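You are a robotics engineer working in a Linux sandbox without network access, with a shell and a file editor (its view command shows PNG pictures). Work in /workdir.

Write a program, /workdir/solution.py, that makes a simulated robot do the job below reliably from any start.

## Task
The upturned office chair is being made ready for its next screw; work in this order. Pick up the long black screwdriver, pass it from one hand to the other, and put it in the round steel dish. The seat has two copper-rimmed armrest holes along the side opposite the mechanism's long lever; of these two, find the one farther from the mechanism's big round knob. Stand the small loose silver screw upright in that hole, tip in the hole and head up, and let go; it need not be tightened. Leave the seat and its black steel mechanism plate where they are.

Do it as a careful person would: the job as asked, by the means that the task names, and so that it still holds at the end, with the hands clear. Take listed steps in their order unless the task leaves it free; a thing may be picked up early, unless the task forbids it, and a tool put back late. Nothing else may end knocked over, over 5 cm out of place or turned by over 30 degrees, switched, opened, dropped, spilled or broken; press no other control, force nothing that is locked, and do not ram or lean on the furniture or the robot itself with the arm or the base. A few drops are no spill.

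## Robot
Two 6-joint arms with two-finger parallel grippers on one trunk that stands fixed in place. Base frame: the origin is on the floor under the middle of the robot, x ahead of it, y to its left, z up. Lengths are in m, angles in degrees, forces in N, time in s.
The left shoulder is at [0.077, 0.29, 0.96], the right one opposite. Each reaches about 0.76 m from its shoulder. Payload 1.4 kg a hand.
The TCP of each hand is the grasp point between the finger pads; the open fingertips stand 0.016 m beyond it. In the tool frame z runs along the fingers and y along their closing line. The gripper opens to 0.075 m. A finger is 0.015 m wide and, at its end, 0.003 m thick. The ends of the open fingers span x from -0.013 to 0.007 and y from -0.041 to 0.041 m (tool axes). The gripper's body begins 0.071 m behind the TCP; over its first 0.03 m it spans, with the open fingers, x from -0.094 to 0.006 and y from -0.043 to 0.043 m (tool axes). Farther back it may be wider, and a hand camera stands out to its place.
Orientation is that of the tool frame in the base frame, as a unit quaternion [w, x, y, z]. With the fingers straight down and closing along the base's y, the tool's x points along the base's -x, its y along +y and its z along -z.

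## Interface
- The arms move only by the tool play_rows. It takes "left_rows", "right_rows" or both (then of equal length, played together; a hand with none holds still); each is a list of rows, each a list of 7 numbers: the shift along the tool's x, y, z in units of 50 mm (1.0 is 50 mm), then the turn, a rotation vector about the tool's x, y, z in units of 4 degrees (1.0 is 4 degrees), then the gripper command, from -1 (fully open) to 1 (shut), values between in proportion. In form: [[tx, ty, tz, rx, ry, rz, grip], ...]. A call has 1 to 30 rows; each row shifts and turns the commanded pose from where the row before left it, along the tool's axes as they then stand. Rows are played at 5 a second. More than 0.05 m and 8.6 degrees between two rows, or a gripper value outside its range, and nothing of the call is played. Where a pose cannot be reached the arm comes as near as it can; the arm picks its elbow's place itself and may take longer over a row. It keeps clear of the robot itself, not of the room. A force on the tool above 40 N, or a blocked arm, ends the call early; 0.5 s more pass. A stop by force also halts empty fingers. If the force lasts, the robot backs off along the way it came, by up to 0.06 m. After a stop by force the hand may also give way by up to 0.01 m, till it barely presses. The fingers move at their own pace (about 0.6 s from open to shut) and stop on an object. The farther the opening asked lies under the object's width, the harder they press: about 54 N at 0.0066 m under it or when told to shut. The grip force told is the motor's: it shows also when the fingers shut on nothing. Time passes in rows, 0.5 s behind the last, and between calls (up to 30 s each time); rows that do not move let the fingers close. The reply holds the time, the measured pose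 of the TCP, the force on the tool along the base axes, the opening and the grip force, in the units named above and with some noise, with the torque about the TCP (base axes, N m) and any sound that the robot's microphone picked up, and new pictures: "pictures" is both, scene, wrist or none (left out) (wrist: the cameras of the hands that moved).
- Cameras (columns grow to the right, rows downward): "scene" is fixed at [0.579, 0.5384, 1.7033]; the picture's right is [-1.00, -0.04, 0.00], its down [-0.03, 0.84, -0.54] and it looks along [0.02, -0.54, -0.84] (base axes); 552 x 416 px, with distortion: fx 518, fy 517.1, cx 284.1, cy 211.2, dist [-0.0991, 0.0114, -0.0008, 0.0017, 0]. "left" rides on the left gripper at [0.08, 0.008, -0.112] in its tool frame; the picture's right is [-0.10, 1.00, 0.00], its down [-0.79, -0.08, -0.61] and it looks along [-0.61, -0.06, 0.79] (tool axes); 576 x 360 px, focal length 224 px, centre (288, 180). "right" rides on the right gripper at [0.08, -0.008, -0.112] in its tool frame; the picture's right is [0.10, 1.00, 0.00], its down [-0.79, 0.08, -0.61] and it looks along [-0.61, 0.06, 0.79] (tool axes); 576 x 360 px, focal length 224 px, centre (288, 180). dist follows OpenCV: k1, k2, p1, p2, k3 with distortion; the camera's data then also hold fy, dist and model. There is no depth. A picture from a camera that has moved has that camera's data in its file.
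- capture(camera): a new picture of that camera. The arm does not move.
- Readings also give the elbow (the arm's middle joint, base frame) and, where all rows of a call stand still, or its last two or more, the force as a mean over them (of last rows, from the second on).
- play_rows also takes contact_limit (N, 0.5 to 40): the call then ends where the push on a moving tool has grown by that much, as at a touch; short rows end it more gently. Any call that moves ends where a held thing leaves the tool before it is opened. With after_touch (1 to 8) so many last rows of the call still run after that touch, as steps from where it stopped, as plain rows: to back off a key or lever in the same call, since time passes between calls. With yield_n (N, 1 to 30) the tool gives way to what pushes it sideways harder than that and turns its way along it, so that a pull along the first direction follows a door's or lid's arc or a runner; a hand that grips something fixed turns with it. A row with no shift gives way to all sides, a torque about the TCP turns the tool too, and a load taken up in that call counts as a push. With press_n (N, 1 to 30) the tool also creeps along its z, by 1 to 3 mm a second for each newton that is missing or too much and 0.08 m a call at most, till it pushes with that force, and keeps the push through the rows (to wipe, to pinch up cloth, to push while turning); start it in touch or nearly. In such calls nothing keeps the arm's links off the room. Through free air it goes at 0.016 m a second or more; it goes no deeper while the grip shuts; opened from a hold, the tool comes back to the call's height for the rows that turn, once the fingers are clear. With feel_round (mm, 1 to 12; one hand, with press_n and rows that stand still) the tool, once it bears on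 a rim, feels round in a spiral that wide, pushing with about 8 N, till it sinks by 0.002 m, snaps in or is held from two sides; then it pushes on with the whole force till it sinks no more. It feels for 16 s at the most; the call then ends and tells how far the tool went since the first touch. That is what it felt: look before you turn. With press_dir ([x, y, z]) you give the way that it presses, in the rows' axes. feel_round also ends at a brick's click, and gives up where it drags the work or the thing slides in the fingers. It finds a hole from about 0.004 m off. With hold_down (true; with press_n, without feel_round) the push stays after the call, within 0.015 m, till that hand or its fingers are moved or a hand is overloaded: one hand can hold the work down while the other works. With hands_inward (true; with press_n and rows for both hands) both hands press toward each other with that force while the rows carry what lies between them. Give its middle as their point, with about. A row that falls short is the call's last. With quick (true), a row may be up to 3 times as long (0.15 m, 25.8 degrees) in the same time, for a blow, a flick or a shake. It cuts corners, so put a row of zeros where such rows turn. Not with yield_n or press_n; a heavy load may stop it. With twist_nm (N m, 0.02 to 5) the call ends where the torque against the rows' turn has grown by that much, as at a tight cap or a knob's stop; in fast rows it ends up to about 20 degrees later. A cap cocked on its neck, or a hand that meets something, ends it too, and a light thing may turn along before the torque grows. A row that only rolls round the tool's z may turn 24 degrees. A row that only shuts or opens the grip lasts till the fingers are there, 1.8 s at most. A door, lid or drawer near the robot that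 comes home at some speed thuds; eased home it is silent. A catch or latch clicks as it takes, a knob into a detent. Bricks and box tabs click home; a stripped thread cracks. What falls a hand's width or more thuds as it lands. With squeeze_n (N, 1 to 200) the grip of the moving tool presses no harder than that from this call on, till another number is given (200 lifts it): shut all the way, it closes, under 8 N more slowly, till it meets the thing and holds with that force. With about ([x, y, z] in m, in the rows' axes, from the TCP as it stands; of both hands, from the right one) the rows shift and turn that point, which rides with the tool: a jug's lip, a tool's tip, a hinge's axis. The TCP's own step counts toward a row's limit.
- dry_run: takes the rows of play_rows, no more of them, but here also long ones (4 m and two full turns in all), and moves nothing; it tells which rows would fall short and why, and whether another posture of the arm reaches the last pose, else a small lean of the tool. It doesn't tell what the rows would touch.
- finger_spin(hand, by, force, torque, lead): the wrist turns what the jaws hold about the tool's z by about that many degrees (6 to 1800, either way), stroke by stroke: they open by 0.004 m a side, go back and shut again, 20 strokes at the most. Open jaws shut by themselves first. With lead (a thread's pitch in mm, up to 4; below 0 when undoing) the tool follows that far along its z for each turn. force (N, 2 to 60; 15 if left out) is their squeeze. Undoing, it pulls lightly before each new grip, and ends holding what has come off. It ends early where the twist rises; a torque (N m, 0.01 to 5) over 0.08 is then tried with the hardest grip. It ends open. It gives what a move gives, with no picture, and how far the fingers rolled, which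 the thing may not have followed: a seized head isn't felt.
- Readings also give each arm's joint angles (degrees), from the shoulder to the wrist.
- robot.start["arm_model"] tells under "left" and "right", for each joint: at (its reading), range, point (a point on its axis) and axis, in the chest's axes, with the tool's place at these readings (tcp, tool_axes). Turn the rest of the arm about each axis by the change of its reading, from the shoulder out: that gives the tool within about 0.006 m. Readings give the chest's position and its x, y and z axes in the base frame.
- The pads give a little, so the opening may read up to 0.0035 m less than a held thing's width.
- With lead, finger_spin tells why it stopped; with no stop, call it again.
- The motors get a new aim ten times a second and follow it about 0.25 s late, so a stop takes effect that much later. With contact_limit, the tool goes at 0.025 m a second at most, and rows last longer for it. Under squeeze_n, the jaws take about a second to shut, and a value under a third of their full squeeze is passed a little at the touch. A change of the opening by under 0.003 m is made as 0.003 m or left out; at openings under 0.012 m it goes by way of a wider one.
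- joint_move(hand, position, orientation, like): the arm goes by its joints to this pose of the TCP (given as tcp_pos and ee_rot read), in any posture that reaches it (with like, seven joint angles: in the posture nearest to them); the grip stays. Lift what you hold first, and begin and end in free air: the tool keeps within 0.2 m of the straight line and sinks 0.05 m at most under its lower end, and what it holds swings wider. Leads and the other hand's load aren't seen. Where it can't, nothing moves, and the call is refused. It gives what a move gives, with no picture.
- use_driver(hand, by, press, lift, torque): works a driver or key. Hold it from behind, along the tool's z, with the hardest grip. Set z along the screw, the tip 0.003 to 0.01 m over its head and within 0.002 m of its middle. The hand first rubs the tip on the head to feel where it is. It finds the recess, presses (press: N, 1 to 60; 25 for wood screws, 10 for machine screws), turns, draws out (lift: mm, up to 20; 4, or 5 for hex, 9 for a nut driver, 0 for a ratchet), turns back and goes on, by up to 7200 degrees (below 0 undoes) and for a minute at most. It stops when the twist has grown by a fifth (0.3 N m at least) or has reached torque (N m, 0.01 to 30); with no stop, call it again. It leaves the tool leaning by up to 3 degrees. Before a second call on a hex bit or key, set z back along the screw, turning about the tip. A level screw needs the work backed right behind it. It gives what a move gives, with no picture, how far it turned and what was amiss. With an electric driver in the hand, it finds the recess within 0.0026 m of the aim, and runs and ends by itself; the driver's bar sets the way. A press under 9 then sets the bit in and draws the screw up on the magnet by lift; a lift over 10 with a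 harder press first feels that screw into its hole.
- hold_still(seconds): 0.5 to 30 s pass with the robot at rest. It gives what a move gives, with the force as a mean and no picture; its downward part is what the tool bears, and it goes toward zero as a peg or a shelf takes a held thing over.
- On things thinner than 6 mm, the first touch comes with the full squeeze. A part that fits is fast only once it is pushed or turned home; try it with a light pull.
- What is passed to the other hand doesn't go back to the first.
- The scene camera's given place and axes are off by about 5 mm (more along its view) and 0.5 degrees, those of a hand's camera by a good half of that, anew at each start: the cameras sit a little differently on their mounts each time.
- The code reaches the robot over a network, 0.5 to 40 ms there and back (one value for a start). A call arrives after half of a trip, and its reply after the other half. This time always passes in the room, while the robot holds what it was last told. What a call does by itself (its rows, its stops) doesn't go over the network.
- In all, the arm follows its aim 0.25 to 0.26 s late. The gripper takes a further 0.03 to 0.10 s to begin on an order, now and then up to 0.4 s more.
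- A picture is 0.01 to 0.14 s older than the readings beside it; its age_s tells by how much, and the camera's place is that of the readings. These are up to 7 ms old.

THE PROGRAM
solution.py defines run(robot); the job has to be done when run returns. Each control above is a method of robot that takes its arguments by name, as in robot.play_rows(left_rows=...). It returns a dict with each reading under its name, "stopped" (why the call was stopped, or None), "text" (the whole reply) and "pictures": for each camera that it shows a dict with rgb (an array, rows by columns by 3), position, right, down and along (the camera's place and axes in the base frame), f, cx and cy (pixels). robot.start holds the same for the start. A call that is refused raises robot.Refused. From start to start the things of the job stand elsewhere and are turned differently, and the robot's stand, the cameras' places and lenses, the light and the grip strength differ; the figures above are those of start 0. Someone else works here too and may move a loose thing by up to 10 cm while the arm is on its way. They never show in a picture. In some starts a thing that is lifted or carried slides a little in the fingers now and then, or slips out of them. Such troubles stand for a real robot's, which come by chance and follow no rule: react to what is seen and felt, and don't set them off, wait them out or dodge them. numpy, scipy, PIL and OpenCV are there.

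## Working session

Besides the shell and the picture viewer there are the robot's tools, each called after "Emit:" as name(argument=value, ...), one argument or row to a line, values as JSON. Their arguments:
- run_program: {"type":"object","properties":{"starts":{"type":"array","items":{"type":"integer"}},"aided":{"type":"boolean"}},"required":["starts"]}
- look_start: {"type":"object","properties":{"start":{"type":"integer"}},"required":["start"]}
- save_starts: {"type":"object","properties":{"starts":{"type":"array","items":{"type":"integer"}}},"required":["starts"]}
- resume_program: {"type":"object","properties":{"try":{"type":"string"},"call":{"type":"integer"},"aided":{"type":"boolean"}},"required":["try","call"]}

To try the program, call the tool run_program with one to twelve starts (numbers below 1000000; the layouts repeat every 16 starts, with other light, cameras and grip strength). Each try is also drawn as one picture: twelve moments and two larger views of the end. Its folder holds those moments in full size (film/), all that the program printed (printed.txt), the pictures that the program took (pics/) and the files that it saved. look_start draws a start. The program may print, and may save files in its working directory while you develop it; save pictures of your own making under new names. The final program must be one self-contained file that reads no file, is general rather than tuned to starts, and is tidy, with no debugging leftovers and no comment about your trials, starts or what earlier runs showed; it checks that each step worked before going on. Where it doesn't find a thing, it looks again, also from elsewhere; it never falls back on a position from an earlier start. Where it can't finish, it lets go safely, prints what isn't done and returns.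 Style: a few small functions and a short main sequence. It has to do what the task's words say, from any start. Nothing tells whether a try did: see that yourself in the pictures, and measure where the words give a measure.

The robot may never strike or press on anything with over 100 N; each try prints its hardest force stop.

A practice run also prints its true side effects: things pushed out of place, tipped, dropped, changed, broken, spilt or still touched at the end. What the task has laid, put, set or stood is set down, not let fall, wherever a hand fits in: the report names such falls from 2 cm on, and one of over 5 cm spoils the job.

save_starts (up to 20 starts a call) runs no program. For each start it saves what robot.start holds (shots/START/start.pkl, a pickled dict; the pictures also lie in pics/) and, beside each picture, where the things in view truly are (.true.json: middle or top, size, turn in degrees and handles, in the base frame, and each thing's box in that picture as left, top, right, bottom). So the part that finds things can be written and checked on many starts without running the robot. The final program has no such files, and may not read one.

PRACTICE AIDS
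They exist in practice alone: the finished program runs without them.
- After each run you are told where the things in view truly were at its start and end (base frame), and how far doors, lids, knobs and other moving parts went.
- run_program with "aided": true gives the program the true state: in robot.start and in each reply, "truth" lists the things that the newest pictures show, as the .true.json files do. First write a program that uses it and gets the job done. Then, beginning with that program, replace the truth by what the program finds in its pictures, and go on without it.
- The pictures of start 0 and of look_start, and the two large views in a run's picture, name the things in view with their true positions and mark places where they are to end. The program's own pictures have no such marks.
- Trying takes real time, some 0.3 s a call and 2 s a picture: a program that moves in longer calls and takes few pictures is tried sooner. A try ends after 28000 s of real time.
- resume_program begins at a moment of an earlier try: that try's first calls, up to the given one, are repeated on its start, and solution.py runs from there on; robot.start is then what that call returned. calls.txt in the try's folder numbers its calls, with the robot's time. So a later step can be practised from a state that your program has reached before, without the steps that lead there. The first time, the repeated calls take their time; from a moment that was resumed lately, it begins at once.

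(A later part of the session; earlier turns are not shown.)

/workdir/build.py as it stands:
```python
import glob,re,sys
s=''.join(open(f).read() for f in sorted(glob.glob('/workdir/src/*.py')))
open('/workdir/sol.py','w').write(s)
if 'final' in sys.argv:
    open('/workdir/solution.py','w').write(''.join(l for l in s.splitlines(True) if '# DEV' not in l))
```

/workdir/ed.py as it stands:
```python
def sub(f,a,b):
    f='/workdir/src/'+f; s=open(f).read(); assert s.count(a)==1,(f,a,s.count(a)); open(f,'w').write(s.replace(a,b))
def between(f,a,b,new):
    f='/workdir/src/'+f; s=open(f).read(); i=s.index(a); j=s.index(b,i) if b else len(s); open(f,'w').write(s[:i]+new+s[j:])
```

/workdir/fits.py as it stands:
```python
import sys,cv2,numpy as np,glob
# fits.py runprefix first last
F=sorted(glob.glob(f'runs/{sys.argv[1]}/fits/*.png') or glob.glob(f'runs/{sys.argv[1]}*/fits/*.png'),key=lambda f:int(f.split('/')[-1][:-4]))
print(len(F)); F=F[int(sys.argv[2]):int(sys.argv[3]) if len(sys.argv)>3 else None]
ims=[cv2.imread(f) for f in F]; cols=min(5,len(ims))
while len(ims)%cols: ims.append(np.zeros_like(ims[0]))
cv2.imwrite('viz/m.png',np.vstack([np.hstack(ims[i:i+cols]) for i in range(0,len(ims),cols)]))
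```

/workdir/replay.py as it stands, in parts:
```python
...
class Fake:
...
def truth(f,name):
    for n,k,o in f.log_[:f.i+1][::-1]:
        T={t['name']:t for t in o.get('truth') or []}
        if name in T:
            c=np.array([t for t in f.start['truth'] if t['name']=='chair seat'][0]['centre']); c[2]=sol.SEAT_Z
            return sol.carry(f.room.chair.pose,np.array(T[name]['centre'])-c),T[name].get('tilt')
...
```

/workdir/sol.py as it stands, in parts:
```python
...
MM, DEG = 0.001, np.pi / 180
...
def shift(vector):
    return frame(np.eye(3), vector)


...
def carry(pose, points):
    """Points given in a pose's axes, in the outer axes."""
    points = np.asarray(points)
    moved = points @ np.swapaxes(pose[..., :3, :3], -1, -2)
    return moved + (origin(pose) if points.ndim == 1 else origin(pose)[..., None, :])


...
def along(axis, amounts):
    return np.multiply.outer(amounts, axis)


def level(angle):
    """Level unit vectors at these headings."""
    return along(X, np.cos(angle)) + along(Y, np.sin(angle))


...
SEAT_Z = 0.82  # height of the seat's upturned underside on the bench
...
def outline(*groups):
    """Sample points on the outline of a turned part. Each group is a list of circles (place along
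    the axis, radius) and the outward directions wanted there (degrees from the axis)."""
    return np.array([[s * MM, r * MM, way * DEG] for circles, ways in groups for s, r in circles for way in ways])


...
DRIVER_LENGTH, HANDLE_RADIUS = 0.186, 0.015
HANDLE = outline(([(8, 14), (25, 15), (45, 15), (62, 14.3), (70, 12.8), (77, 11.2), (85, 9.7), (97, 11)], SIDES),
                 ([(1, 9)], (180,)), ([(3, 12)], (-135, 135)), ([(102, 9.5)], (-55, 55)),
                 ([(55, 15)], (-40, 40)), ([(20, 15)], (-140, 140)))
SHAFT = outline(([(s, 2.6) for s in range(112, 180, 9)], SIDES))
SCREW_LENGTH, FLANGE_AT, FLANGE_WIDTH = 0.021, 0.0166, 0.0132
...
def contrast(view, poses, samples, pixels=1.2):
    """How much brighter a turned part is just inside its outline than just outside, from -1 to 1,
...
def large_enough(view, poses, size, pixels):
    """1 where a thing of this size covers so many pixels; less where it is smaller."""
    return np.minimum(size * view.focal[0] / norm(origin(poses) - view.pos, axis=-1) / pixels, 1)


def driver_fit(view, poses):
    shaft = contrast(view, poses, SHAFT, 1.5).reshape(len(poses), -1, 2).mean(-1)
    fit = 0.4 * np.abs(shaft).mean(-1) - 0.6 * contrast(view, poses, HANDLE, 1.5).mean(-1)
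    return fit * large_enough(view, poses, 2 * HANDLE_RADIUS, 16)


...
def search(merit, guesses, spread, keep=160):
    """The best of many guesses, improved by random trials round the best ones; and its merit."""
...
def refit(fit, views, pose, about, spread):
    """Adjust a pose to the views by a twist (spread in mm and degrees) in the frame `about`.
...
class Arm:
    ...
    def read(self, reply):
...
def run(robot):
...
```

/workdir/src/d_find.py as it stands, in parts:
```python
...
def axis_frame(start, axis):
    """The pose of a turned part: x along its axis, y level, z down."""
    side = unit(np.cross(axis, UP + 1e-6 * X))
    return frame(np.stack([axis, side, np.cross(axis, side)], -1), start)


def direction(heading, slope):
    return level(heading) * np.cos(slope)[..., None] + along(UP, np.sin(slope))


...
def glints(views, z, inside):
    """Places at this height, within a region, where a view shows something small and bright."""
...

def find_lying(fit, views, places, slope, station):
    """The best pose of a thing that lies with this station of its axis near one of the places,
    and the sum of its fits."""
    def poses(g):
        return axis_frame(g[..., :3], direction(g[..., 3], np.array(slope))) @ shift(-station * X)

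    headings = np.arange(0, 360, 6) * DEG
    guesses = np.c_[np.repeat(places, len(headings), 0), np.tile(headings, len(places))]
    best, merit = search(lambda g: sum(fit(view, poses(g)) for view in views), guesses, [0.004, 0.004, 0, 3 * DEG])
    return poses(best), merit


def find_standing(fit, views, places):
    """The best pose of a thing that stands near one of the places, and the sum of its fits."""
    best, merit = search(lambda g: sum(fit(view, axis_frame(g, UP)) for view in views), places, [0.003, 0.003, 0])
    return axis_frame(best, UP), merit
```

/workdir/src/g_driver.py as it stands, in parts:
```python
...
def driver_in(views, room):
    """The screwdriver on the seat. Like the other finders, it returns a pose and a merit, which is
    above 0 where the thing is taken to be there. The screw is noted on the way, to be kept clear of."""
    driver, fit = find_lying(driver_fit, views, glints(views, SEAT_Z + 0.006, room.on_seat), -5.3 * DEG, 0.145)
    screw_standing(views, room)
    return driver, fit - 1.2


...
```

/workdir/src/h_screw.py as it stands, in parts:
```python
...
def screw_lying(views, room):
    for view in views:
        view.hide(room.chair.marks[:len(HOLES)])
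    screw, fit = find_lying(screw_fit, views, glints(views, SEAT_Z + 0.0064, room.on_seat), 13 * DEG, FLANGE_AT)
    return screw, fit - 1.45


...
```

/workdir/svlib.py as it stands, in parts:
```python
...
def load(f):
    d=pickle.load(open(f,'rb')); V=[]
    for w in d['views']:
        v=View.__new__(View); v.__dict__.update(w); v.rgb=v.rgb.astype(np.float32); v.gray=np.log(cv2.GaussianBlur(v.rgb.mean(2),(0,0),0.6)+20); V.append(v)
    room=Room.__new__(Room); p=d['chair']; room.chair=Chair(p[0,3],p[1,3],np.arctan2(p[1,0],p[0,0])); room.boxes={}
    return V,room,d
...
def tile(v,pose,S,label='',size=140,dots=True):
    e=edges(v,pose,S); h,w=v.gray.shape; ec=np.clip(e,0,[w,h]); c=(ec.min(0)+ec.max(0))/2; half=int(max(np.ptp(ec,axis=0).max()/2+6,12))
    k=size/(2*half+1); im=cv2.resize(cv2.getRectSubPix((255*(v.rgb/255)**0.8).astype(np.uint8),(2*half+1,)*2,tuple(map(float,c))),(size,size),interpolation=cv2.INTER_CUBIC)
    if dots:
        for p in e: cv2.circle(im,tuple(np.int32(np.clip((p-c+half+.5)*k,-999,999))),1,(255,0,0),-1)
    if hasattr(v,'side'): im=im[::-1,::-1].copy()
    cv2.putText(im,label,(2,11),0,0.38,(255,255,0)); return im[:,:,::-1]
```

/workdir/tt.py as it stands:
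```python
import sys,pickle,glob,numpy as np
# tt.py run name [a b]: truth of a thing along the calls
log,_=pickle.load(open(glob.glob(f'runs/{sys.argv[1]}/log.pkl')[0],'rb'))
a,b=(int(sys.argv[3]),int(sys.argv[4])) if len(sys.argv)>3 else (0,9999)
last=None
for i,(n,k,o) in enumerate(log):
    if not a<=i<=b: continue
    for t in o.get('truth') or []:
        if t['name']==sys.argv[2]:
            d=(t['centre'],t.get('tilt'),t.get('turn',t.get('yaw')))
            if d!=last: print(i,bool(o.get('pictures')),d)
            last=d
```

Emit:
run_program(
  starts=[153,154,156],
  aided=true,
)

```text
start 153: the program ran to its end; ended at 581 s after 251 calls; force stops 0; side effects: none; picture: runs/032_start153/film.png
truly, at the start (base frame, m): black screwdriver middle [0.601, -0.13, 0.831], turned -84.0 degrees; screw dish middle [0.65, 0.17, 0.772], turned -90.0 degrees; loose screw middle [0.59, -0.01, 0.83], turned -90.0 degrees; chair seat middle [0.743, -0.18, 0.788], turned -90.0 degrees; chair mechanism middle [0.736, -0.169, 0.84], turned -90.0 degrees; castor socket middle [0.388, -0.116, 1.229], turned to -0.0 degrees (shut 0.0, open 360.0)
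truly, at the end (base frame, m): black screwdriver middle [0.623, 0.173, 0.79], turned -12.0 degrees; screw dish middle [0.653, 0.171, 0.772], turned -93.0 degrees; loose screw middle [0.579, -0.02, 0.825], turned 14.0 degrees; leverless-side knobless-end armrest nut middle [0.55, -0.082, 0.819], turned -90.0 degrees; chair seat middle [0.743, -0.18, 0.788], turned -90.0 degrees; chair mechanism middle [0.736, -0.169, 0.84], turned -90.0 degrees; leverless-side knob-end plate screw middle [0.661, -0.274, 0.824], turned 90.0 degrees; tilt tension knob middle [0.733, -0.247, 0.912], turned to 720.0 degrees (shut 0.0, open 1800.0); leatherette sheet middle [0.755, 0.374, 0.75], its own corners [[0.481, 0.547, 0.738], [0.532, 0.18, 0.751], [1.013, 0.193, 0.75], [1.03, 0.571, 0.75]], 100% lying open; cream curtain cloth middle [0.763, 0.55, 0.751], its own corners [[0.499, 0.748, 0.714], [0.495, 0.376, 0.745], [1.02, 0.391, 0.751], [1.042, 0.756, 0.75]], 99% lying open; tilt housing middle [0.735, -0.188, 0.877], turned to -0.0 degrees (shut 0.0, open 12.0); castor socket middle [0.388, -0.116, 1.228], turned to -0.0 degrees (shut 0.0, open 360.0)
truly, parts that move: castor socket turns from 0 (shut) to 360 (open) degrees: -0 at the start, -0 to -0 on the way, -0 at the end; tilt tension knob turns from 0 (shut) to 1800 (open) degrees: 720 at the start, 720 to 720 on the way, 720 at the end; tilt housing turns from 0 (shut) to 12 (open) degrees: -0 at the start, -0 to -0 on the way, -0 at the end; tilt lock slides from 0 (shut) to 12 (open) mm: 0 at the start, 0 to 0 on the way, -0 at the end; gas lift slides from 0 (shut) to 100 (open) mm: 70 at the start, 69.8 to 70 on the way, 69.8 at the end; star base turns from 0 (shut) to 360 (open) degrees: 40 at the start, 40 to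 40 on the way, 40 at the end; castor socket turns from 0 (shut) to 360 (open) degrees: -0 at the start, -0 to -0 on the way, -0 at the end; castor socket turns from 0 (shut) to 360 (open) degrees: -0 at the start, -0 to -0 on the way, -0 at the end

start 154: the program ran to its end; ended at 226 s after 72 calls; force stops 0; side effects: none; picture: runs/032_start154/film.png
truly, at the start (base frame, m): black screwdriver middle [0.651, -0.18, 0.831], turned -84.0 degrees; screw dish middle [0.654, 0.133, 0.772], turned -7.0 degrees; loose screw middle [0.595, -0.182, 0.83], turned -50.0 degrees; chair seat middle [0.793, -0.23, 0.788], turned -90.0 degrees; chair mechanism middle [0.786, -0.219, 0.84], turned -90.0 degrees; castor socket middle [0.438, -0.166, 1.229], turned to -0.0 degrees (shut 0.0, open 360.0)
truly, at the end (base frame, m): black screwdriver middle [0.693, -0.176, 0.831], turned -73.0 degrees; screw dish middle [0.654, 0.133, 0.772], turned -7.0 degrees; loose screw middle [0.595, -0.182, 0.83], turned -50.0 degrees; leverless-side knobless-end armrest nut middle [0.599, -0.132, 0.819], turned -90.0 degrees; chair seat middle [0.793, -0.23, 0.788], turned -90.0 degrees; chair mechanism middle [0.786, -0.219, 0.84], turned -90.0 degrees; leverless-side knob-end plate screw middle [0.711, -0.324, 0.824], turned 90.0 degrees; castor socket middle [0.438, -0.166, 1.229], turned to -0.0 degrees (shut 0.0, open 360.0); tilt tension knob middle [0.783, -0.297, 0.912], turned to 720.0 degrees (shut 0.0, open 1800.0); tilt housing middle [0.785, -0.238, 0.877], turned to -0.0 degrees (shut 0.0, open 12.0); cream curtain cloth middle [0.813, 0.5, 0.751], its own corners [[0.551, 0.7, 0.714], [0.544, 0.329, 0.744], [1.069, 0.34, 0.751],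 [1.093, 0.704, 0.75]], 99% lying open; leverless-side knobless-end plate screw middle [0.711, -0.114, 0.824], turned 90.0 degrees
truly, parts that move: castor socket turns from 0 (shut) to 360 (open) degrees: -0 at the start, -0 to -0 on the way, -0 at the end; tilt tension knob turns from 0 (shut) to 1800 (open) degrees: 720 at the start, 720 to 720 on the way, 720 at the end; tilt housing turns from 0 (shut) to 12 (open) degrees: -0 at the start, -0 to -0 on the way, -0 at the end; tilt lock slides from 0 (shut) to 12 (open) mm: 0 at the start, 0 to 0 on the way, 0 at the end; gas lift slides from 0 (shut) to 100 (open) mm: 70 at the start, 70 to 70 on the way, 70 at the end; castor socket turns from 0 (shut) to 360 (open) degrees: -0 at the start, -0 to -0 on the way, -0 at the end; star base turns from 0 (shut) to 360 (open) degrees: 40 at the start, 40 to 40 on the way, 40 at the end; castor socket turns from 0 (shut) to 360 (open) degrees: -0 at the start, -0 to -0 on the way, -0 at the end
STOP call 25 play_rows stopped in row 5 (right hand): the held thing left the tool; the commanded pose is now the measured one
gave up the right hand cannot reach where it has to go

start 156: the program ran to its end; ended at 671 s after 284 calls; force stops 1, the hardest at 40 N; side effects: none; picture: runs/032_start156/film.png
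truly, at the start (base frame, m): black screwdriver middle [0.601, -0.23, 0.831], turned -84.0 degrees; screw dish middle [0.657, 0.07, 0.772], turned -5.0 degrees; loose screw middle [0.666, -0.117, 0.83], turned -56.0 degrees; chair seat middle [0.743, -0.28, 0.788], turned -90.0 degrees; chair mechanism middle [0.736, -0.269, 0.84], turned -90.0 degrees; castor socket middle [0.388, -0.216, 1.229], turned to -0.0 degrees (shut 0.0, open 360.0); castor socket middle [0.583, -0.575, 1.229], turned to -0.0 degrees (shut 0.0, open 360.0)
truly, at the end (base frame, m): black screwdriver middle [0.626, 0.084, 0.791], turned -23.0 degrees; screw dish middle [0.657, 0.07, 0.771], turned -5.0 degrees; loose screw middle [0.562, -0.112, 0.83], turned -35.0 degrees; leverless-side knobless-end armrest nut middle [0.549, -0.182, 0.819], turned -90.0 degrees; chair seat middle [0.743, -0.28, 0.788], turned -90.0 degrees; chair mechanism middle [0.736, -0.269, 0.84], turned -90.0 degrees; leverless-side knob-end plate screw middle [0.661, -0.374, 0.824], turned 90.0 degrees; tilt tension knob middle [0.733, -0.347, 0.912], turned to 720.0 degrees (shut 0.0, open 1800.0); tilt housing middle [0.735, -0.288, 0.877], turned to -0.0 degrees (shut 0.0, open 12.0); castor socket middle [0.583, -0.575, 1.228], turned to -0.0 degrees (shut 0.0, open 360.0); castor socket middle [0.388, -0.216, 1.228], turned to -0.0 degrees (shut 0.0, open 360.0); leverless-side knobless-end plate screw middle [0.661, -0.164, 0.824], turned 90.0 degrees; cream curtain cloth middle [0.763, 0.45, 0.751], its own corners [[0.501, 0.65, 0.714], [0.494, 0.279, 0.744], [1.019, 0.29, 0.751], [1.043, 0.654, 0.75]], 99% lying open; gas lift middle [0.733, -0.261, 1.113], slid to 0.0698 (shut 0.0, open 0.1);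 leatherette sheet middle [0.753, 0.274, 0.75], its own corners [[0.482, 0.45, 0.738], [0.529, 0.082, 0.751], [1.01, 0.092, 0.75], [1.03, 0.47, 0.75]], 100% lying open; tilt lock middle [0.786, -0.262, 0.852], slid to 0.0 (shut 0.0, open 0.012)
truly, parts that move: castor socket turns from 0 (shut) to 360 (open) degrees: -0 at the start, -0 to -0 on the way, -0 at the end; castor socket turns from 0 (shut) to 360 (open) degrees: -0 at the start, -0 to -0 on the way, -0 at the end; tilt tension knob turns from 0 (shut) to 1800 (open) degrees: 720 at the start, 720 to 720 on the way, 720 at the end; tilt housing turns from 0 (shut) to 12 (open) degrees: -0 at the start, -0 to -0 on the way, -0 at the end; tilt lock slides from 0 (shut) to 12 (open) mm: 0 at the start, 0 to 0 on the way, 0 at the end; gas lift slides from 0 (shut) to 100 (open) mm: 70 at the start, 69.8 to 70 on the way, 69.8 at the end; star base turns from 0 (shut) to 360 (open) degrees: 40 at the start, 40 to 40 on the way, 40 at the end; castor socket turns from 0 (shut) to 360 (open) degrees: -0 at the start, -0 to -0 on the way, -0 at the end
STOP call 23 play_rows stopped in row 5 (right hand): the held thing left the tool; the commanded pose is now the measured one
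STOP call 234 play_rows stopped in row 4 (right hand): the force on the tool passed its limit at 40 N (the readings are from after the stop); the commanded pose is now the measured one
```

```bash
cd /workdir; cut -c1-190 runs/032_start154/notes.txt; for s in 153 156; do grep -E "FAILED|SHORT|TIGHT|\] at |\] width" runs/032_start$s/notes.txt | cut -c1-60 | tr '\n' ';'; echo; done; python3 tt.py 032_start154 "black screwdriver" 20 45 | cut -c1-200 | head -20; python3 tt.py 032_start153 "screw dish" | cut -c1-200| head
```

```text
[2] right mount [-0.7  1.1 -2.9] [0.98, 0.96]
[4] left mount [-5.6  1.2  2.2] [0.98, 0.96]
[5] dish 0.72 err [1.6 1.4 0. ] tilt 1
[12] standing 1.12 err [-0.6  0.3  0.3] tilt 0
[12] driver 0.90 [0.73, 0.69, 0.68] err [ 0.1  2.3 -0.2] tilt 5
[12] pick spin -28 lean -20 merit -1.27
[14] refit 0.74 err [-0.8  0.3 -0.2] tilt 5
[19] refit 0.69 err [-0.4  0.4 -0.2] tilt 5
[23] gripped 0.0331 off [0.2 3.2 0.7] elbow 58
[25] SHORT stopped in row 5 (right hand): the held thing left the tool; the commanded pose is now the measured one []
[25] FAILED the screwdriver slipped out of the right hand
[28] right TIGHT [ -7.3  -2.8   3.   10.2  17.2  24.7  34.9  45.6  45.4  62.4  89.6 103.3 100.7  98.7  98.7 111.4 122.6 117.5 103.4  90.8  82.2  78.2  78.8  84.2  94.6 109.6  99.1  72.1]
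[37] standing 1.03 err [-1.8  0.9  0.3] tilt 0
[37] driver 0.53 [0.43, 0.65, 0.44] err [125.6  16.2  -0.2] tilt 175
[37] pick spin 0 lean 0 merit -100.00
[37] FAILED the right hand cannot reach where it has to go
[44] standing 1.00 err [-0.8  1.4  0.3] tilt 0
[44] driver 0.46 [0.41, 0.61, 0.44] err [126.7  16.8  -0.2] tilt 175
[44] pick spin 0 lean 0 merit -100.00
[44] FAILED the right hand cannot reach where it has to go
[51] standing 0.97 err [-1.1  1.4  0.3] tilt 0
[51] driver 0.57 [0.5, 0.63, 0.42] err [125.5  17.4  -0.2] tilt 175
[51] pick spin 0 lean 0 merit -100.00
[51] FAILED the right hand cannot reach where it has to go
[58] standing 1.06 err [-0.4  1.3  0.3] tilt 0
[58] driver 0.53 [0.49, 0.67, 0.35] err [124.6  16.3  -0.2] tilt 175
[58] pick spin 0 lean 0 merit -100.00
[58] FAILED the right hand cannot reach where it has to go
[65] standing 1.00 err [-1.9  0.5  0.3] tilt 0
[65] driver 0.53 [0.48, 0.63, 0.4] err [125.1  16.8  -0.2] tilt 175
[65] pick spin 0 lean 0 merit -100.00
[65] FAILED the right hand cannot reach where it has to go
[72] standing 1.00 err [-1.1  0.6  0.3] tilt 0
[72] driver 0.52 [0.49, 0.63, 0.39] err [123.5  16.8  -0.2] tilt 175
[72] pick spin 0 lean 0 merit -100.00
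[72] FAILED the right hand cannot reach where it has to go
[97] at [598.2 -22.8 830. ] 0;[104] width 0.0118;[119] at [646.3  38.1 830. ] 0;[126] width 0.0114;[141] at [562.2 -11.7 825. ] 77;[148] width 0.0042;[163] at [618.3  17.2 825. ] 77;[171] width 0.0042;[186] at [585.2 -12.8 825. ] 77;[195] width 0.0114;[210] at [554.3  -4.7 825. ] 77;[218] width 0.0;[233] at [565.2 -36.7 825. ] 77;[241] width 0.011;
[23] SHORT stopped in row 5 (right hand): the held thing lef;[23] FAILED the screwdriver slipped out of the right hand;[85] right TIGHT [72.6 65.3 55.  48.7 44.8 44.  36.5 29.2 27;[119] at [ 598.4 -121.4  830. ] 0;[128] width 0.0114;[144] at [ 557.3 -113.8  825. ] 77;[151] width 0.0039;[168] at [ 576.6 -137.6  830. ] 180;[177] width 0.0114;[193] at [ 574.5 -129.6  830. ] 180;[203] width 0.0117;[219] at [ 556.9 -172.8  830. ] 180;[227] width 0.0114;[234] SHORT stopped in row 4 (right hand): the force on the ;[243] at [ 575.3 -112.6  830. ] 180;[251] width 0.0114;[267] at [ 554.3 -108.8  830. ] 180;[275] width 0.0114;
20 False ([0.651, -0.18, 0.831], 5, -84.0)
22 False ([0.654, -0.179, 0.831], 5, -83.0)
24 False ([0.653, -0.179, 0.831], 5, -83.0)
25 False ([0.693, -0.176, 0.831], 175, -73.0)
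0 True ([0.65, 0.17, 0.772], 1, -90.0)
52 False ([0.653, 0.171, 0.772], 1, -93.0)
```

View /workdir/runs/032_start154/film.png

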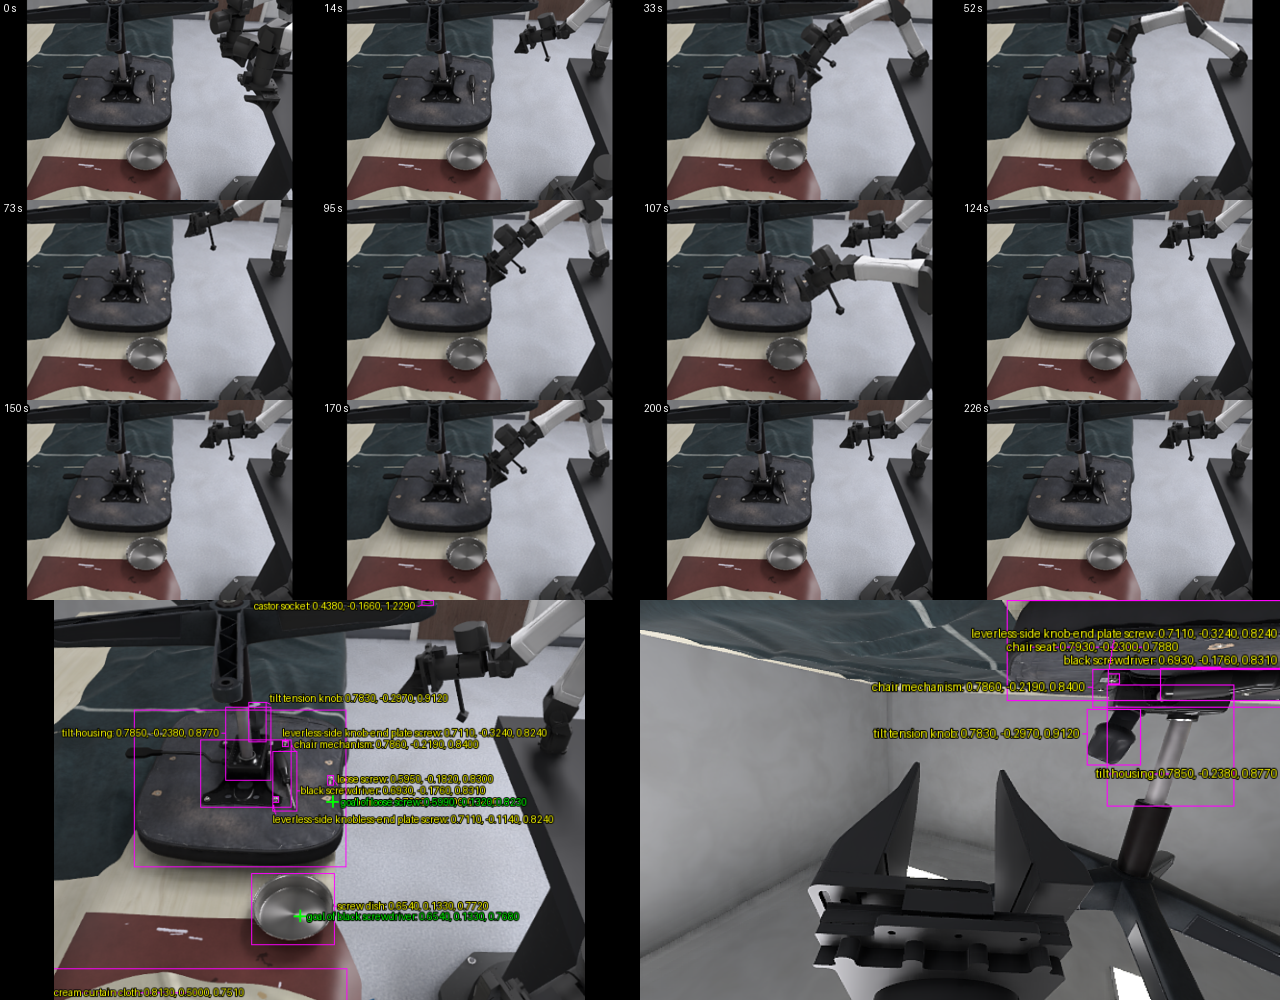

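```bash
cd /workdir; python3 - <<'E'
import pickle,glob,re,numpy as np
for d in sorted(glob.glob('runs/02[6-9]*')+glob.glob('runs/03*')):
    try: N=open(d+'/notes.txt').read()
    except: continue
    g=re.search(r'pick spin (\S+) lean (\S+).*?\[(\d+)\] gripped (\S+) off (\[.*?\])',N,re.S)
    if not g: continue
    slip='screwdriver slipped' in N
    if slip:
        log=pickle.load(open(d+'/log.pkl','rb'))[0]; i=int(g[3])
        T=lambda j:[(t['centre'],t['yaw']) for t in log[j][2]['truth'] if t['name']=='black screwdriver']
        print(d[5:],'SLIP',g[1],g[2],g[4],g[5],T(i),T(i+2),[log[j][2]['right_grip_width'] for j in range(i-1,i+3)],log[i][2]['right_grasp_force'],log[i+2][2]['text'].count('thud'))
    else: print(d[14:],g[1],g[2],g[5].replace(' ',',').replace(',,',','),end='; ')
E
python3 fits.py 032_start154 13 21
```

```text
0 -28 0 [1.3,0.4,0.4]; 026_start10 SLIP -25 5 0.0331 [0.1 1.6 1.8] [([0.653, -0.18, 0.831], -84.0)] [([0.66, -0.182, 0.831], -86.0)] [0.0336, 0.0331, 0.0331, 0.0] 48.3 0
1 -28 5 [-0.3,2.4,1.2]; 2 -28 5 [-0.8,2.1,0.3]; 3 -28 10 [,1.6,0.4,-0.6]; 4 -20 -10 [0.5,3.5,1.7]; 5 -32 5 [1.4,0.8,0.7]; 6 -18 10 [0.9,1.4,0.7]; 7 -18 0 [0.6,0.9,0.5]; 8 -20 -5 [0.4,0.9,1.3]; 101 -35 5 [,0.5,0.6,-0.,]; 028_start105 SLIP -18 -5 0.0326 [ 0.3 -1.   1.9] [([0.601, -0.13, 0.831], -84.0)] [([0.597, -0.132, 0.831], -84.0)] [0.0329, 0.0326, 0.0326, 0.0] 57.6 0
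107 -18 -5 [-0.5,0.9,1.3]; 108 -18 -5 [0.1,1.5,1.3]; 109 -42 0 [,1.1,-0.8,-0.7]; 111 -28 15 [1.4,2.3,0.5]; 114 -25 5 [1.4,2.8,0.9]; 115 -28 5 [-0.3,3.8,2.2]; 118 -18 5 [1.2,2.1,1.2]; 122 -25 0 [0.6,2.5,2.8]; 128 -28 0 [0.3,0.5,1.5]; 132 -18 -25 [,2.8,3.1,-0.5]; 133 -32 5 [0.6,3.2,2.2]; 134 -15 40 [-0.4,1.5,2.5]; 029_start137 SLIP -15 -30 0.0322 [ 2.6  0.9 -0.3] [([0.602, -0.129, 0.831], -83.0)] [([0.603, -0.129, 0.831], -82.0)] [0.0328, 0.0322, 0.0322, 0.0] 57.7 0
139 -18 -30 [,1.2,3.8,-1.5]; 140 -18 -30 [,2.1,1.1,-1.1]; 142 -18 -30 [,3.,,2.7,-1.8]; 143 -25 20 [0.3,0.9,0.,]; 146 -25 30 [-1.3,0.7,-0.,]; 149 -32 5 [,0.7,0.4,-0.3]; 145 -28 25 [0.3,2.7,1.3]; 031_start147 SLIP -28 -15 0.0331 [1.3 4.5 1.8] [([0.656, -0.229, 0.831], -83.0)] [([0.673, -0.228, 0.831], -80.0)] [0.0339, 0.0331, 0.0331, 0.0] 49.7 0
152 -18 -35 [,3.6,-1.2,-2.3]; 158 -18 -35 [,4.1,-1.,-2.5]; 153 -18 -40 [,3.8,2.4,-0.6]; 032_start154 SLIP -28 -20 0.0331 [0.2 3.2 0.7] [([0.654, -0.179, 0.831], -83.0)] [([0.693, -0.176, 0.831], -73.0)] [0.0338, 0.0331, 0.0331, 0.0] 48.0 0
032_start156 SLIP -20 -35 0.033 [ 2.6  1.3 -1.6] [([0.603, -0.229, 0.832], -84.0)] [([0.622, -0.227, 0.831], -84.0)] [0.0335, 0.033, 0.033, 0.0] 51.6 0
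45
```

View /workdir/viz/m.png

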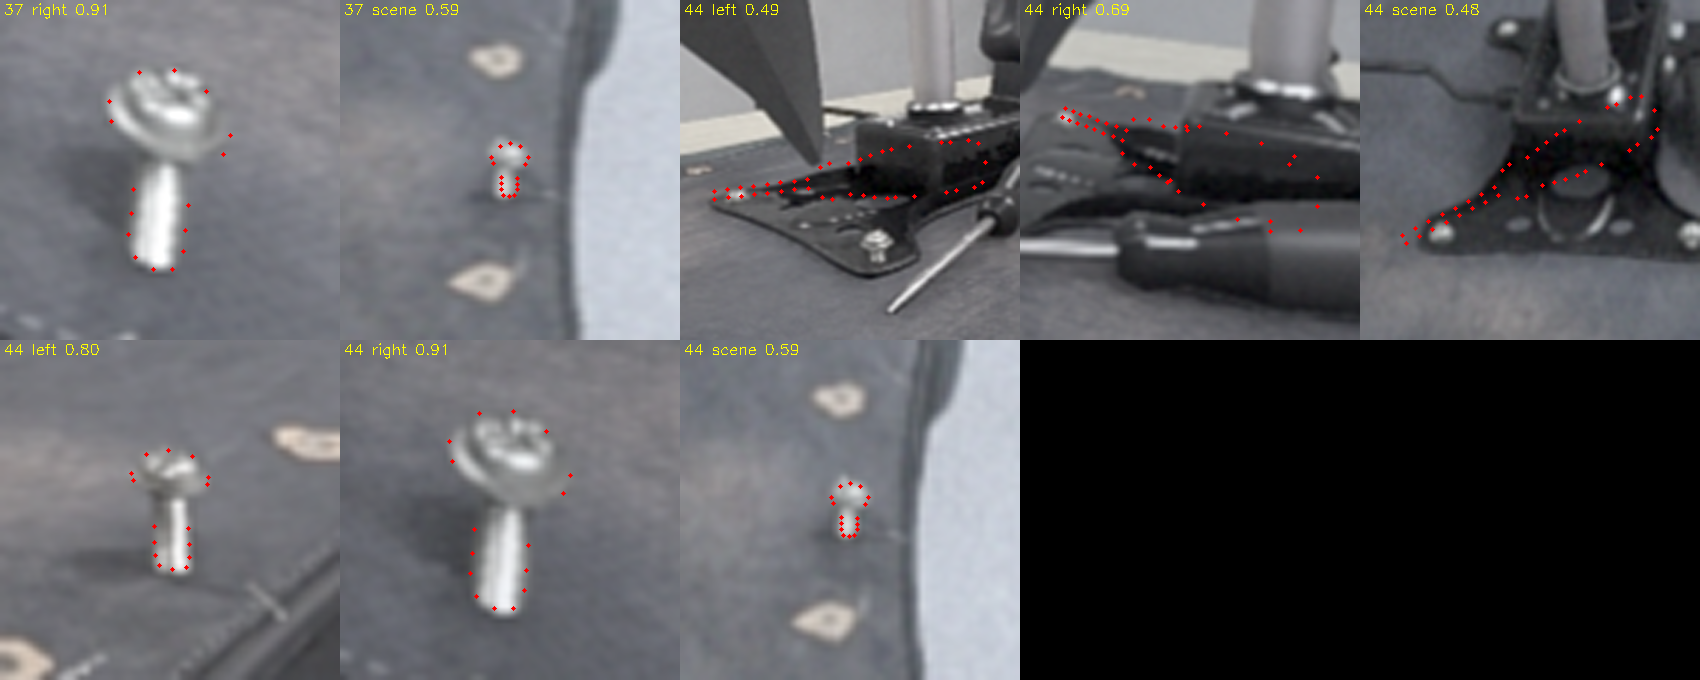

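```bash
cd /workdir; python3 - <<'E'
from ed import *
between('d_find.py',"def find_lying(","def find_standing(",'''def find_lying(fit, views, inside, height, slope, stations):
    """The best pose of a thing that lies within a region, and the sum of its fits. The first of
    these stations of its axis is bright and at this height; all of them are within the region."""
    def poses(g):
        return axis_frame(g[..., :3], direction(g[..., 3], np.array(slope))) @ shift(-stations[0] * X)

    def merit(g):
        return sum(fit(view, poses(g)) for view in views) * inside(carry(poses(g), along(X, stations))).all(-1)

    places, headings = glints(views, height, inside), np.arange(0, 360, 6) * DEG
    guesses = np.c_[np.repeat(places, len(headings), 0), np.tile(headings, len(places))]
    best, fits = search(merit, guesses, [0.004, 0.004, 0, 3 * DEG])
    return poses(best), fits


''')
sub('g_driver.py',"find_lying(driver_fit, views, glints(views, SEAT_Z + 0.006, room.on_seat), -5.3 * DEG, 0.145)","find_lying(driver_fit, views, room.on_seat, SEAT_Z + 0.006, -5.3 * DEG, [0.145, 0.1, 0.05])")
sub('h_screw.py',"find_lying(screw_fit, views, glints(views, SEAT_Z + 0.0064, room.on_seat), 13 * DEG, FLANGE_AT)","find_lying(screw_fit, views, room.on_seat, SEAT_Z + 0.0064, 13 * DEG, [FLANGE_AT, 0])")
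E
python3 build.py; cat > t25.py <<'E'
import sys; from svlib import *
sol.note=lambda *w:None
for f in sys.argv[1:]:
    V,room,d=load(f)
    if not d['driver']: continue
    c=d['driver'][0]
    p,fit=find_lying(driver_fit, V, room.on_seat, SEAT_Z + 0.006, -5.3 * DEG, [0.145, 0.1, 0.05])
    e=norm(carry(p,X*0.093)-c)*1000
    print(f[5:-4],'SEAT' if c[2]>0.82 else 'dish','%.2f'%fit,'%.0f'%e if c[2]>0.82 else '',end='; ',flush=True)
E
(python3 t25.py runs/032_start154/sv_0[345]* runs/031*/sv_0* > p1.txt &) ; python3 t25.py runs/029*/sv_0*; sleep 5; echo; cat p1.txt
```

```text
029_start132/sv_010 SEAT 1.93 1; 029_start132/sv_058 dish 1.11 ; 029_start133/sv_010 SEAT 2.13 3; 029_start133/sv_060 dish 1.16 ; 029_start134/sv_010 SEAT 2.04 3; 029_start134/sv_063 dish 1.09 ; 029_start137/sv_010 SEAT 1.91 2; 029_start137/sv_042 SEAT 2.03 1; 029_start137/sv_095 dish 1.16 ; 029_start139/sv_010 SEAT 1.77 3; 029_start139/sv_064 dish 1.22 ; 029_start140/sv_010 SEAT 1.76 2; 029_start140/sv_058 dish 0.98 ; 029_start142/sv_010 SEAT 1.93 6; 029_start142/sv_061 dish 1.11 ; 029_start142/sv_099 dish 1.13 ; 029_start143/sv_010 SEAT 1.95 2; 029_start143/sv_061 dish 1.13 ; 
032_start154/sv_037 SEAT 1.50 29; 032_start154/sv_044 SEAT 1.57 30; 032_start154/sv_051 SEAT 1.57 26; 032_start154/sv_058 SEAT 1.57 42; 031_start145/sv_012 SEAT 2.24 3; 031_start145/sv_064 dish 1.20 ; 031_start145/sv_089 dish 1.18 ; 031_start147/sv_012 SEAT 1.84 4; 031_start147/sv_036 SEAT 1.72 3; 031_start147/sv_087 dish 1.11 ; 031_start152/sv_012 SEAT 1.93 4; 031_start152/sv_067 dish 1.14 ; 031_start152/sv_091 dish 1.11 ; 031_start158/sv_012 SEAT 2.00 3; 031_start158/sv_066 dish 1.09 ; 031_start158/sv_093 dish 1.00 ; 
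```

```bash
cd /workdir; cat > t26.py <<'E'
import sys; from svlib import *
rows=[]
for f in sys.argv[1:]:
    V,room,d=load(f); c=d['driver'][0]
    p,fit=find_lying(driver_fit, V, room.on_seat, SEAT_Z + 0.006, -5.3 * DEG, [0.145, 0.1, 0.05])
    t=axis_frame(c,direction(np.array(107*DEG),np.array(-5.3*DEG)))@shift(-0.093*X)
    t2,f2=refit(driver_fit,V,t,shift(c),[2,2,0,0,0,2])
    print(fit,f2*3,(carry(t2,X*.093)-c)*1000,carry(inv(room.chair.pose),carry(t2,along(X,[.145,.1,.05]))),[driver_fit(v,t2[None]) for v in V])
    S=np.r_[HANDLE,SHAFT]
    rows.append(np.hstack([tile(v,p,S,size=300) for v in V[:2]]+[tile(v,t2,S,size=300) for v in V]))
cv2.imwrite('viz/m.png',np.vstack(rows))
E
python3 t26.py runs/032_start154/sv_0{37,58}.pkl
```

```text
1.4972369826997496 1.331669186536341 [0.2 1.6 0. ] [[-0.12  0.1   0.01]
 [-0.1   0.06  0.01]
 [-0.09  0.01  0.01]] [array([0.48]), array([0.39]), array([0.46])]
1.5654878167716721 1.3275037166350512 [-0.67 -1.2   0.  ] [[-0.11  0.1   0.01]
 [-0.1   0.06  0.01]
 [-0.09  0.01  0.01]] [array([0.5]), array([0.51]), array([0.32])]
```

View /workdir/viz/m.png

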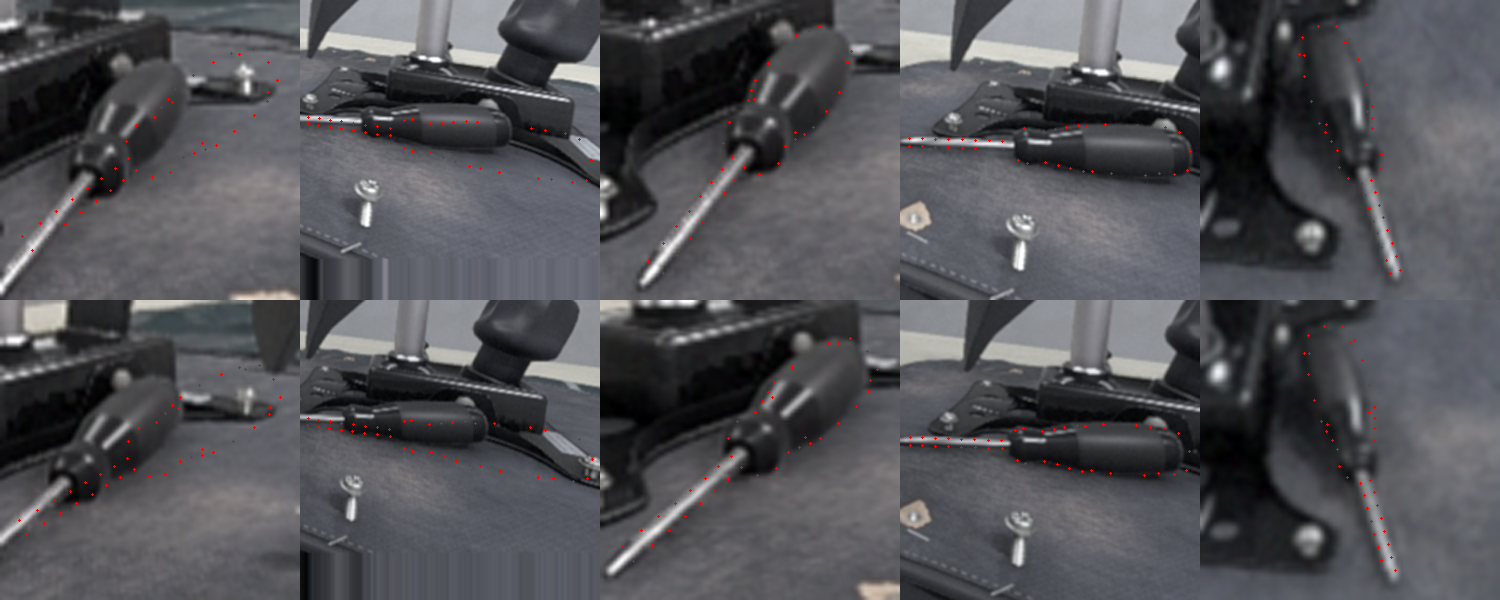

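```bash
cd /workdir; cat > t27.py <<'E'
import sys; from svlib import *
ENDS=outline(([(183,0.01)],(0,)),([(105,0.01)],(180,)))
def mk(ws,wh,we,k):
    def fit(view,poses):
        shaft=contrast(view,poses,SHAFT,1.5).reshape(len(poses),-1,2).mean(-1); h=contrast(view,poses,HANDLE,1.5)
        f=ws*np.abs(shaft).mean(-1)+wh*np.maximum(-h,k*h).mean(-1)
        if we: f=f+we*contrast(view,poses,ENDS,2.5).mean(-1)
        return f*large_enough(view,poses,2*HANDLE_RADIUS,16)
    return fit
VAR={'A':mk(.4,.6,0,.6),'B':mk(.35,.5,.15,.5),'C':mk(.35,.5,.15,0),'D':mk(.45,.4,.15,.6)}
files=sorted(glob.glob('runs/032_start154/sv_0[345]*'))+['runs/029_start139/sv_010.pkl','runs/029_start140/sv_010.pkl','runs/029_start142/sv_010.pkl','runs/031_start147/sv_036.pkl','runs/029_start139/sv_064.pkl','runs/031_start145/sv_064.pkl','runs/029_start133/sv_060.pkl']
for k in sys.argv[1:]:
  print(k,end=': ')
  for f in files:
    V,room,d=load(f); c=d['driver'][0]
    p,fit=find_lying(VAR[k], V, room.on_seat, SEAT_Z + 0.006, -5.3 * DEG, [0.145, 0.1, 0.05])
    e=norm(carry(p,X*0.093)-c)*1000
    print('%.2f'%fit,'(%.0f)'%e if c[2]>0.82 else '-',end='  ',flush=True)
  print()
E
(python3 t27.py A B > p1.txt &) ; python3 t27.py C D; sleep 3; cat p1.txt
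```

```text
C: 2.07 (1)  2.05 (1)  2.02 (1)  2.06 (1)  2.05 (4)  1.88 (2)  2.13 (0)  2.10 (1)  1.28 -  1.33 -  1.25 -  
D: 2.45 (1)  2.45 (1)  2.43 (1)  2.44 (1)  2.25 (2)  1.97 (1)  2.30 (0)  2.36 (1)  1.48 -  1.53 -  1.43 -  
A: 2.30 (1)  2.29 (1)  2.26 (2)  2.28 (1)  2.25 (1)  1.97 (2)  2.25 (2)  2.30 (6)  1.52 -  1.48 -  1.57 -  
B: 2.33 (1)  2.32 (1)  2.29 (1)  2.31 (2)  2.17 (2)  1.93 (1)  2.23 (1)  2.26 (1)  1.43 -  1.44 -  1.34 -  
```

```bash
cd /workdir; cat > t23.py <<'E'
import sys; runs=sys.argv[1:]; sys.argv=sys.argv[:1]; sys.path.insert(0,'old29')
exec(open('replay.py').read())
from sol import *
np.set_printoptions(precision=2,suppress=True,linewidth=200)
ENDS=outline(([(183,0.01)],(0,)),([(105,0.01)],(180,)))
def new(view,poses):
    shaft=contrast(view,poses,SHAFT,1.5).reshape(len(poses),-1,2).mean(-1); h=contrast(view,poses,HANDLE,1.5)
    f=.45*np.abs(shaft).mean(-1)+.4*np.maximum(-h,.6*h).mean(-1)+.15*np.abs(contrast(view,poses,ENDS,2.5)).mean(-1)
    return f*large_enough(view,poses,2*HANDLE_RADIUS,16)
rf=sol.refit
def refit2(fit,views,pose,about,spread):
    r=rf(fit,views,pose,about,spread)
    if fit.__name__=='driver_fit':
        c=truth(f,'black screwdriver')[0]; n=rf(new,views,pose,about,spread); o=''
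        if spread[:3]==[4,4,0] or spread[0]==6:
            rng=np.random.default_rng(1); o=[]
            for k in range(5):
                d=level(rng.uniform(0,7))*rng.uniform(0.04,0.1); o.append(rf(new,views,shift(d)@pose,shift(d)@about,spread)[1])
            o='f%.2f'%max(o)
        print('%.0f>%.0f %.2f'%(norm(carry(r[0],X*.093)-c)*1000,norm(carry(n[0],X*.093)-c)*1000,n[1]),o,end=' | ')
    return r
sol.refit=refit2
for rn in runs:
    f=Fake(pickle.load(open(f'runs/{rn}/log.pkl','rb'))[0])
    try: sol.run(f); print('end')
    except Done as d: print('div',d)
E
(python3 t23.py 029_start13{2,3,4,7} > p1.txt 2>&1 &); python3 t23.py 029_start139 029_start14{0,2,3}; sleep 10; cat p1.txt
```

```text
1>1 0.72 f0.48 | 1>1 0.68 f0.44 | 4>2 0.64  | 3>3 0.72  | 4>4 0.73  | 2>2 0.32  | 4>4 0.36  | 4>5 0.80 f0.53 | end
3>3 0.77 f0.48 | 1>1 0.73 f0.50 | 2>2 0.58  | 3>3 0.66  | 3>3 0.69  | 3>3 0.29  | 3>3 0.33  | 3>3 0.77 f0.61 | end
2>2 0.76 f0.46 | 0>0 0.67 f0.45 | 8>6 0.52  | 8>7 0.54  | 8>7 0.58  | 9>8 0.29  | 2>2 0.38  | 4>4 0.75 f0.62 | end
1>2 0.68 f0.52 | 1>1 0.63 f0.52 | 1>2 0.65  | 2>2 0.74  | 2>2 0.74  | 6>6 0.35  | 6>6 0.37  | 4>3 0.83 f0.62 | end
1>1 0.67 f0.43 | 1>1 0.65 f0.31 | 3>2 0.54  | 1>1 0.65  | 1>1 0.68  | 2>2 0.32  | 2>4 0.41  | 1>2 0.79 f0.56 | end
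2>2 0.65 f0.45 | 1>1 0.63 f0.28 | 5>2 0.58  | 5>2 0.65  | 4>3 0.69  | 5>6 0.40  | 2>1 0.51  | 3>2 0.81 f0.64 | end
2>4 0.78 f0.58 | 4>4 0.70 f0.36 | 1>1 0.61  | 2>2 0.60  | 2>2 0.67  | 4>4 0.34  | 5>5 0.34  | 1>3 0.81 f0.58 | end
2>2 0.72 f0.49 | 0>2 0.68 f0.36 | 2>1 0.71 f0.35 | 1>1 0.75 f0.44 | 6>3 0.54  | 5>2 0.68  | 5>4 0.69  | 8>6 0.34  | 7>6 0.34  | 3>3 0.78 f0.56 | end
```

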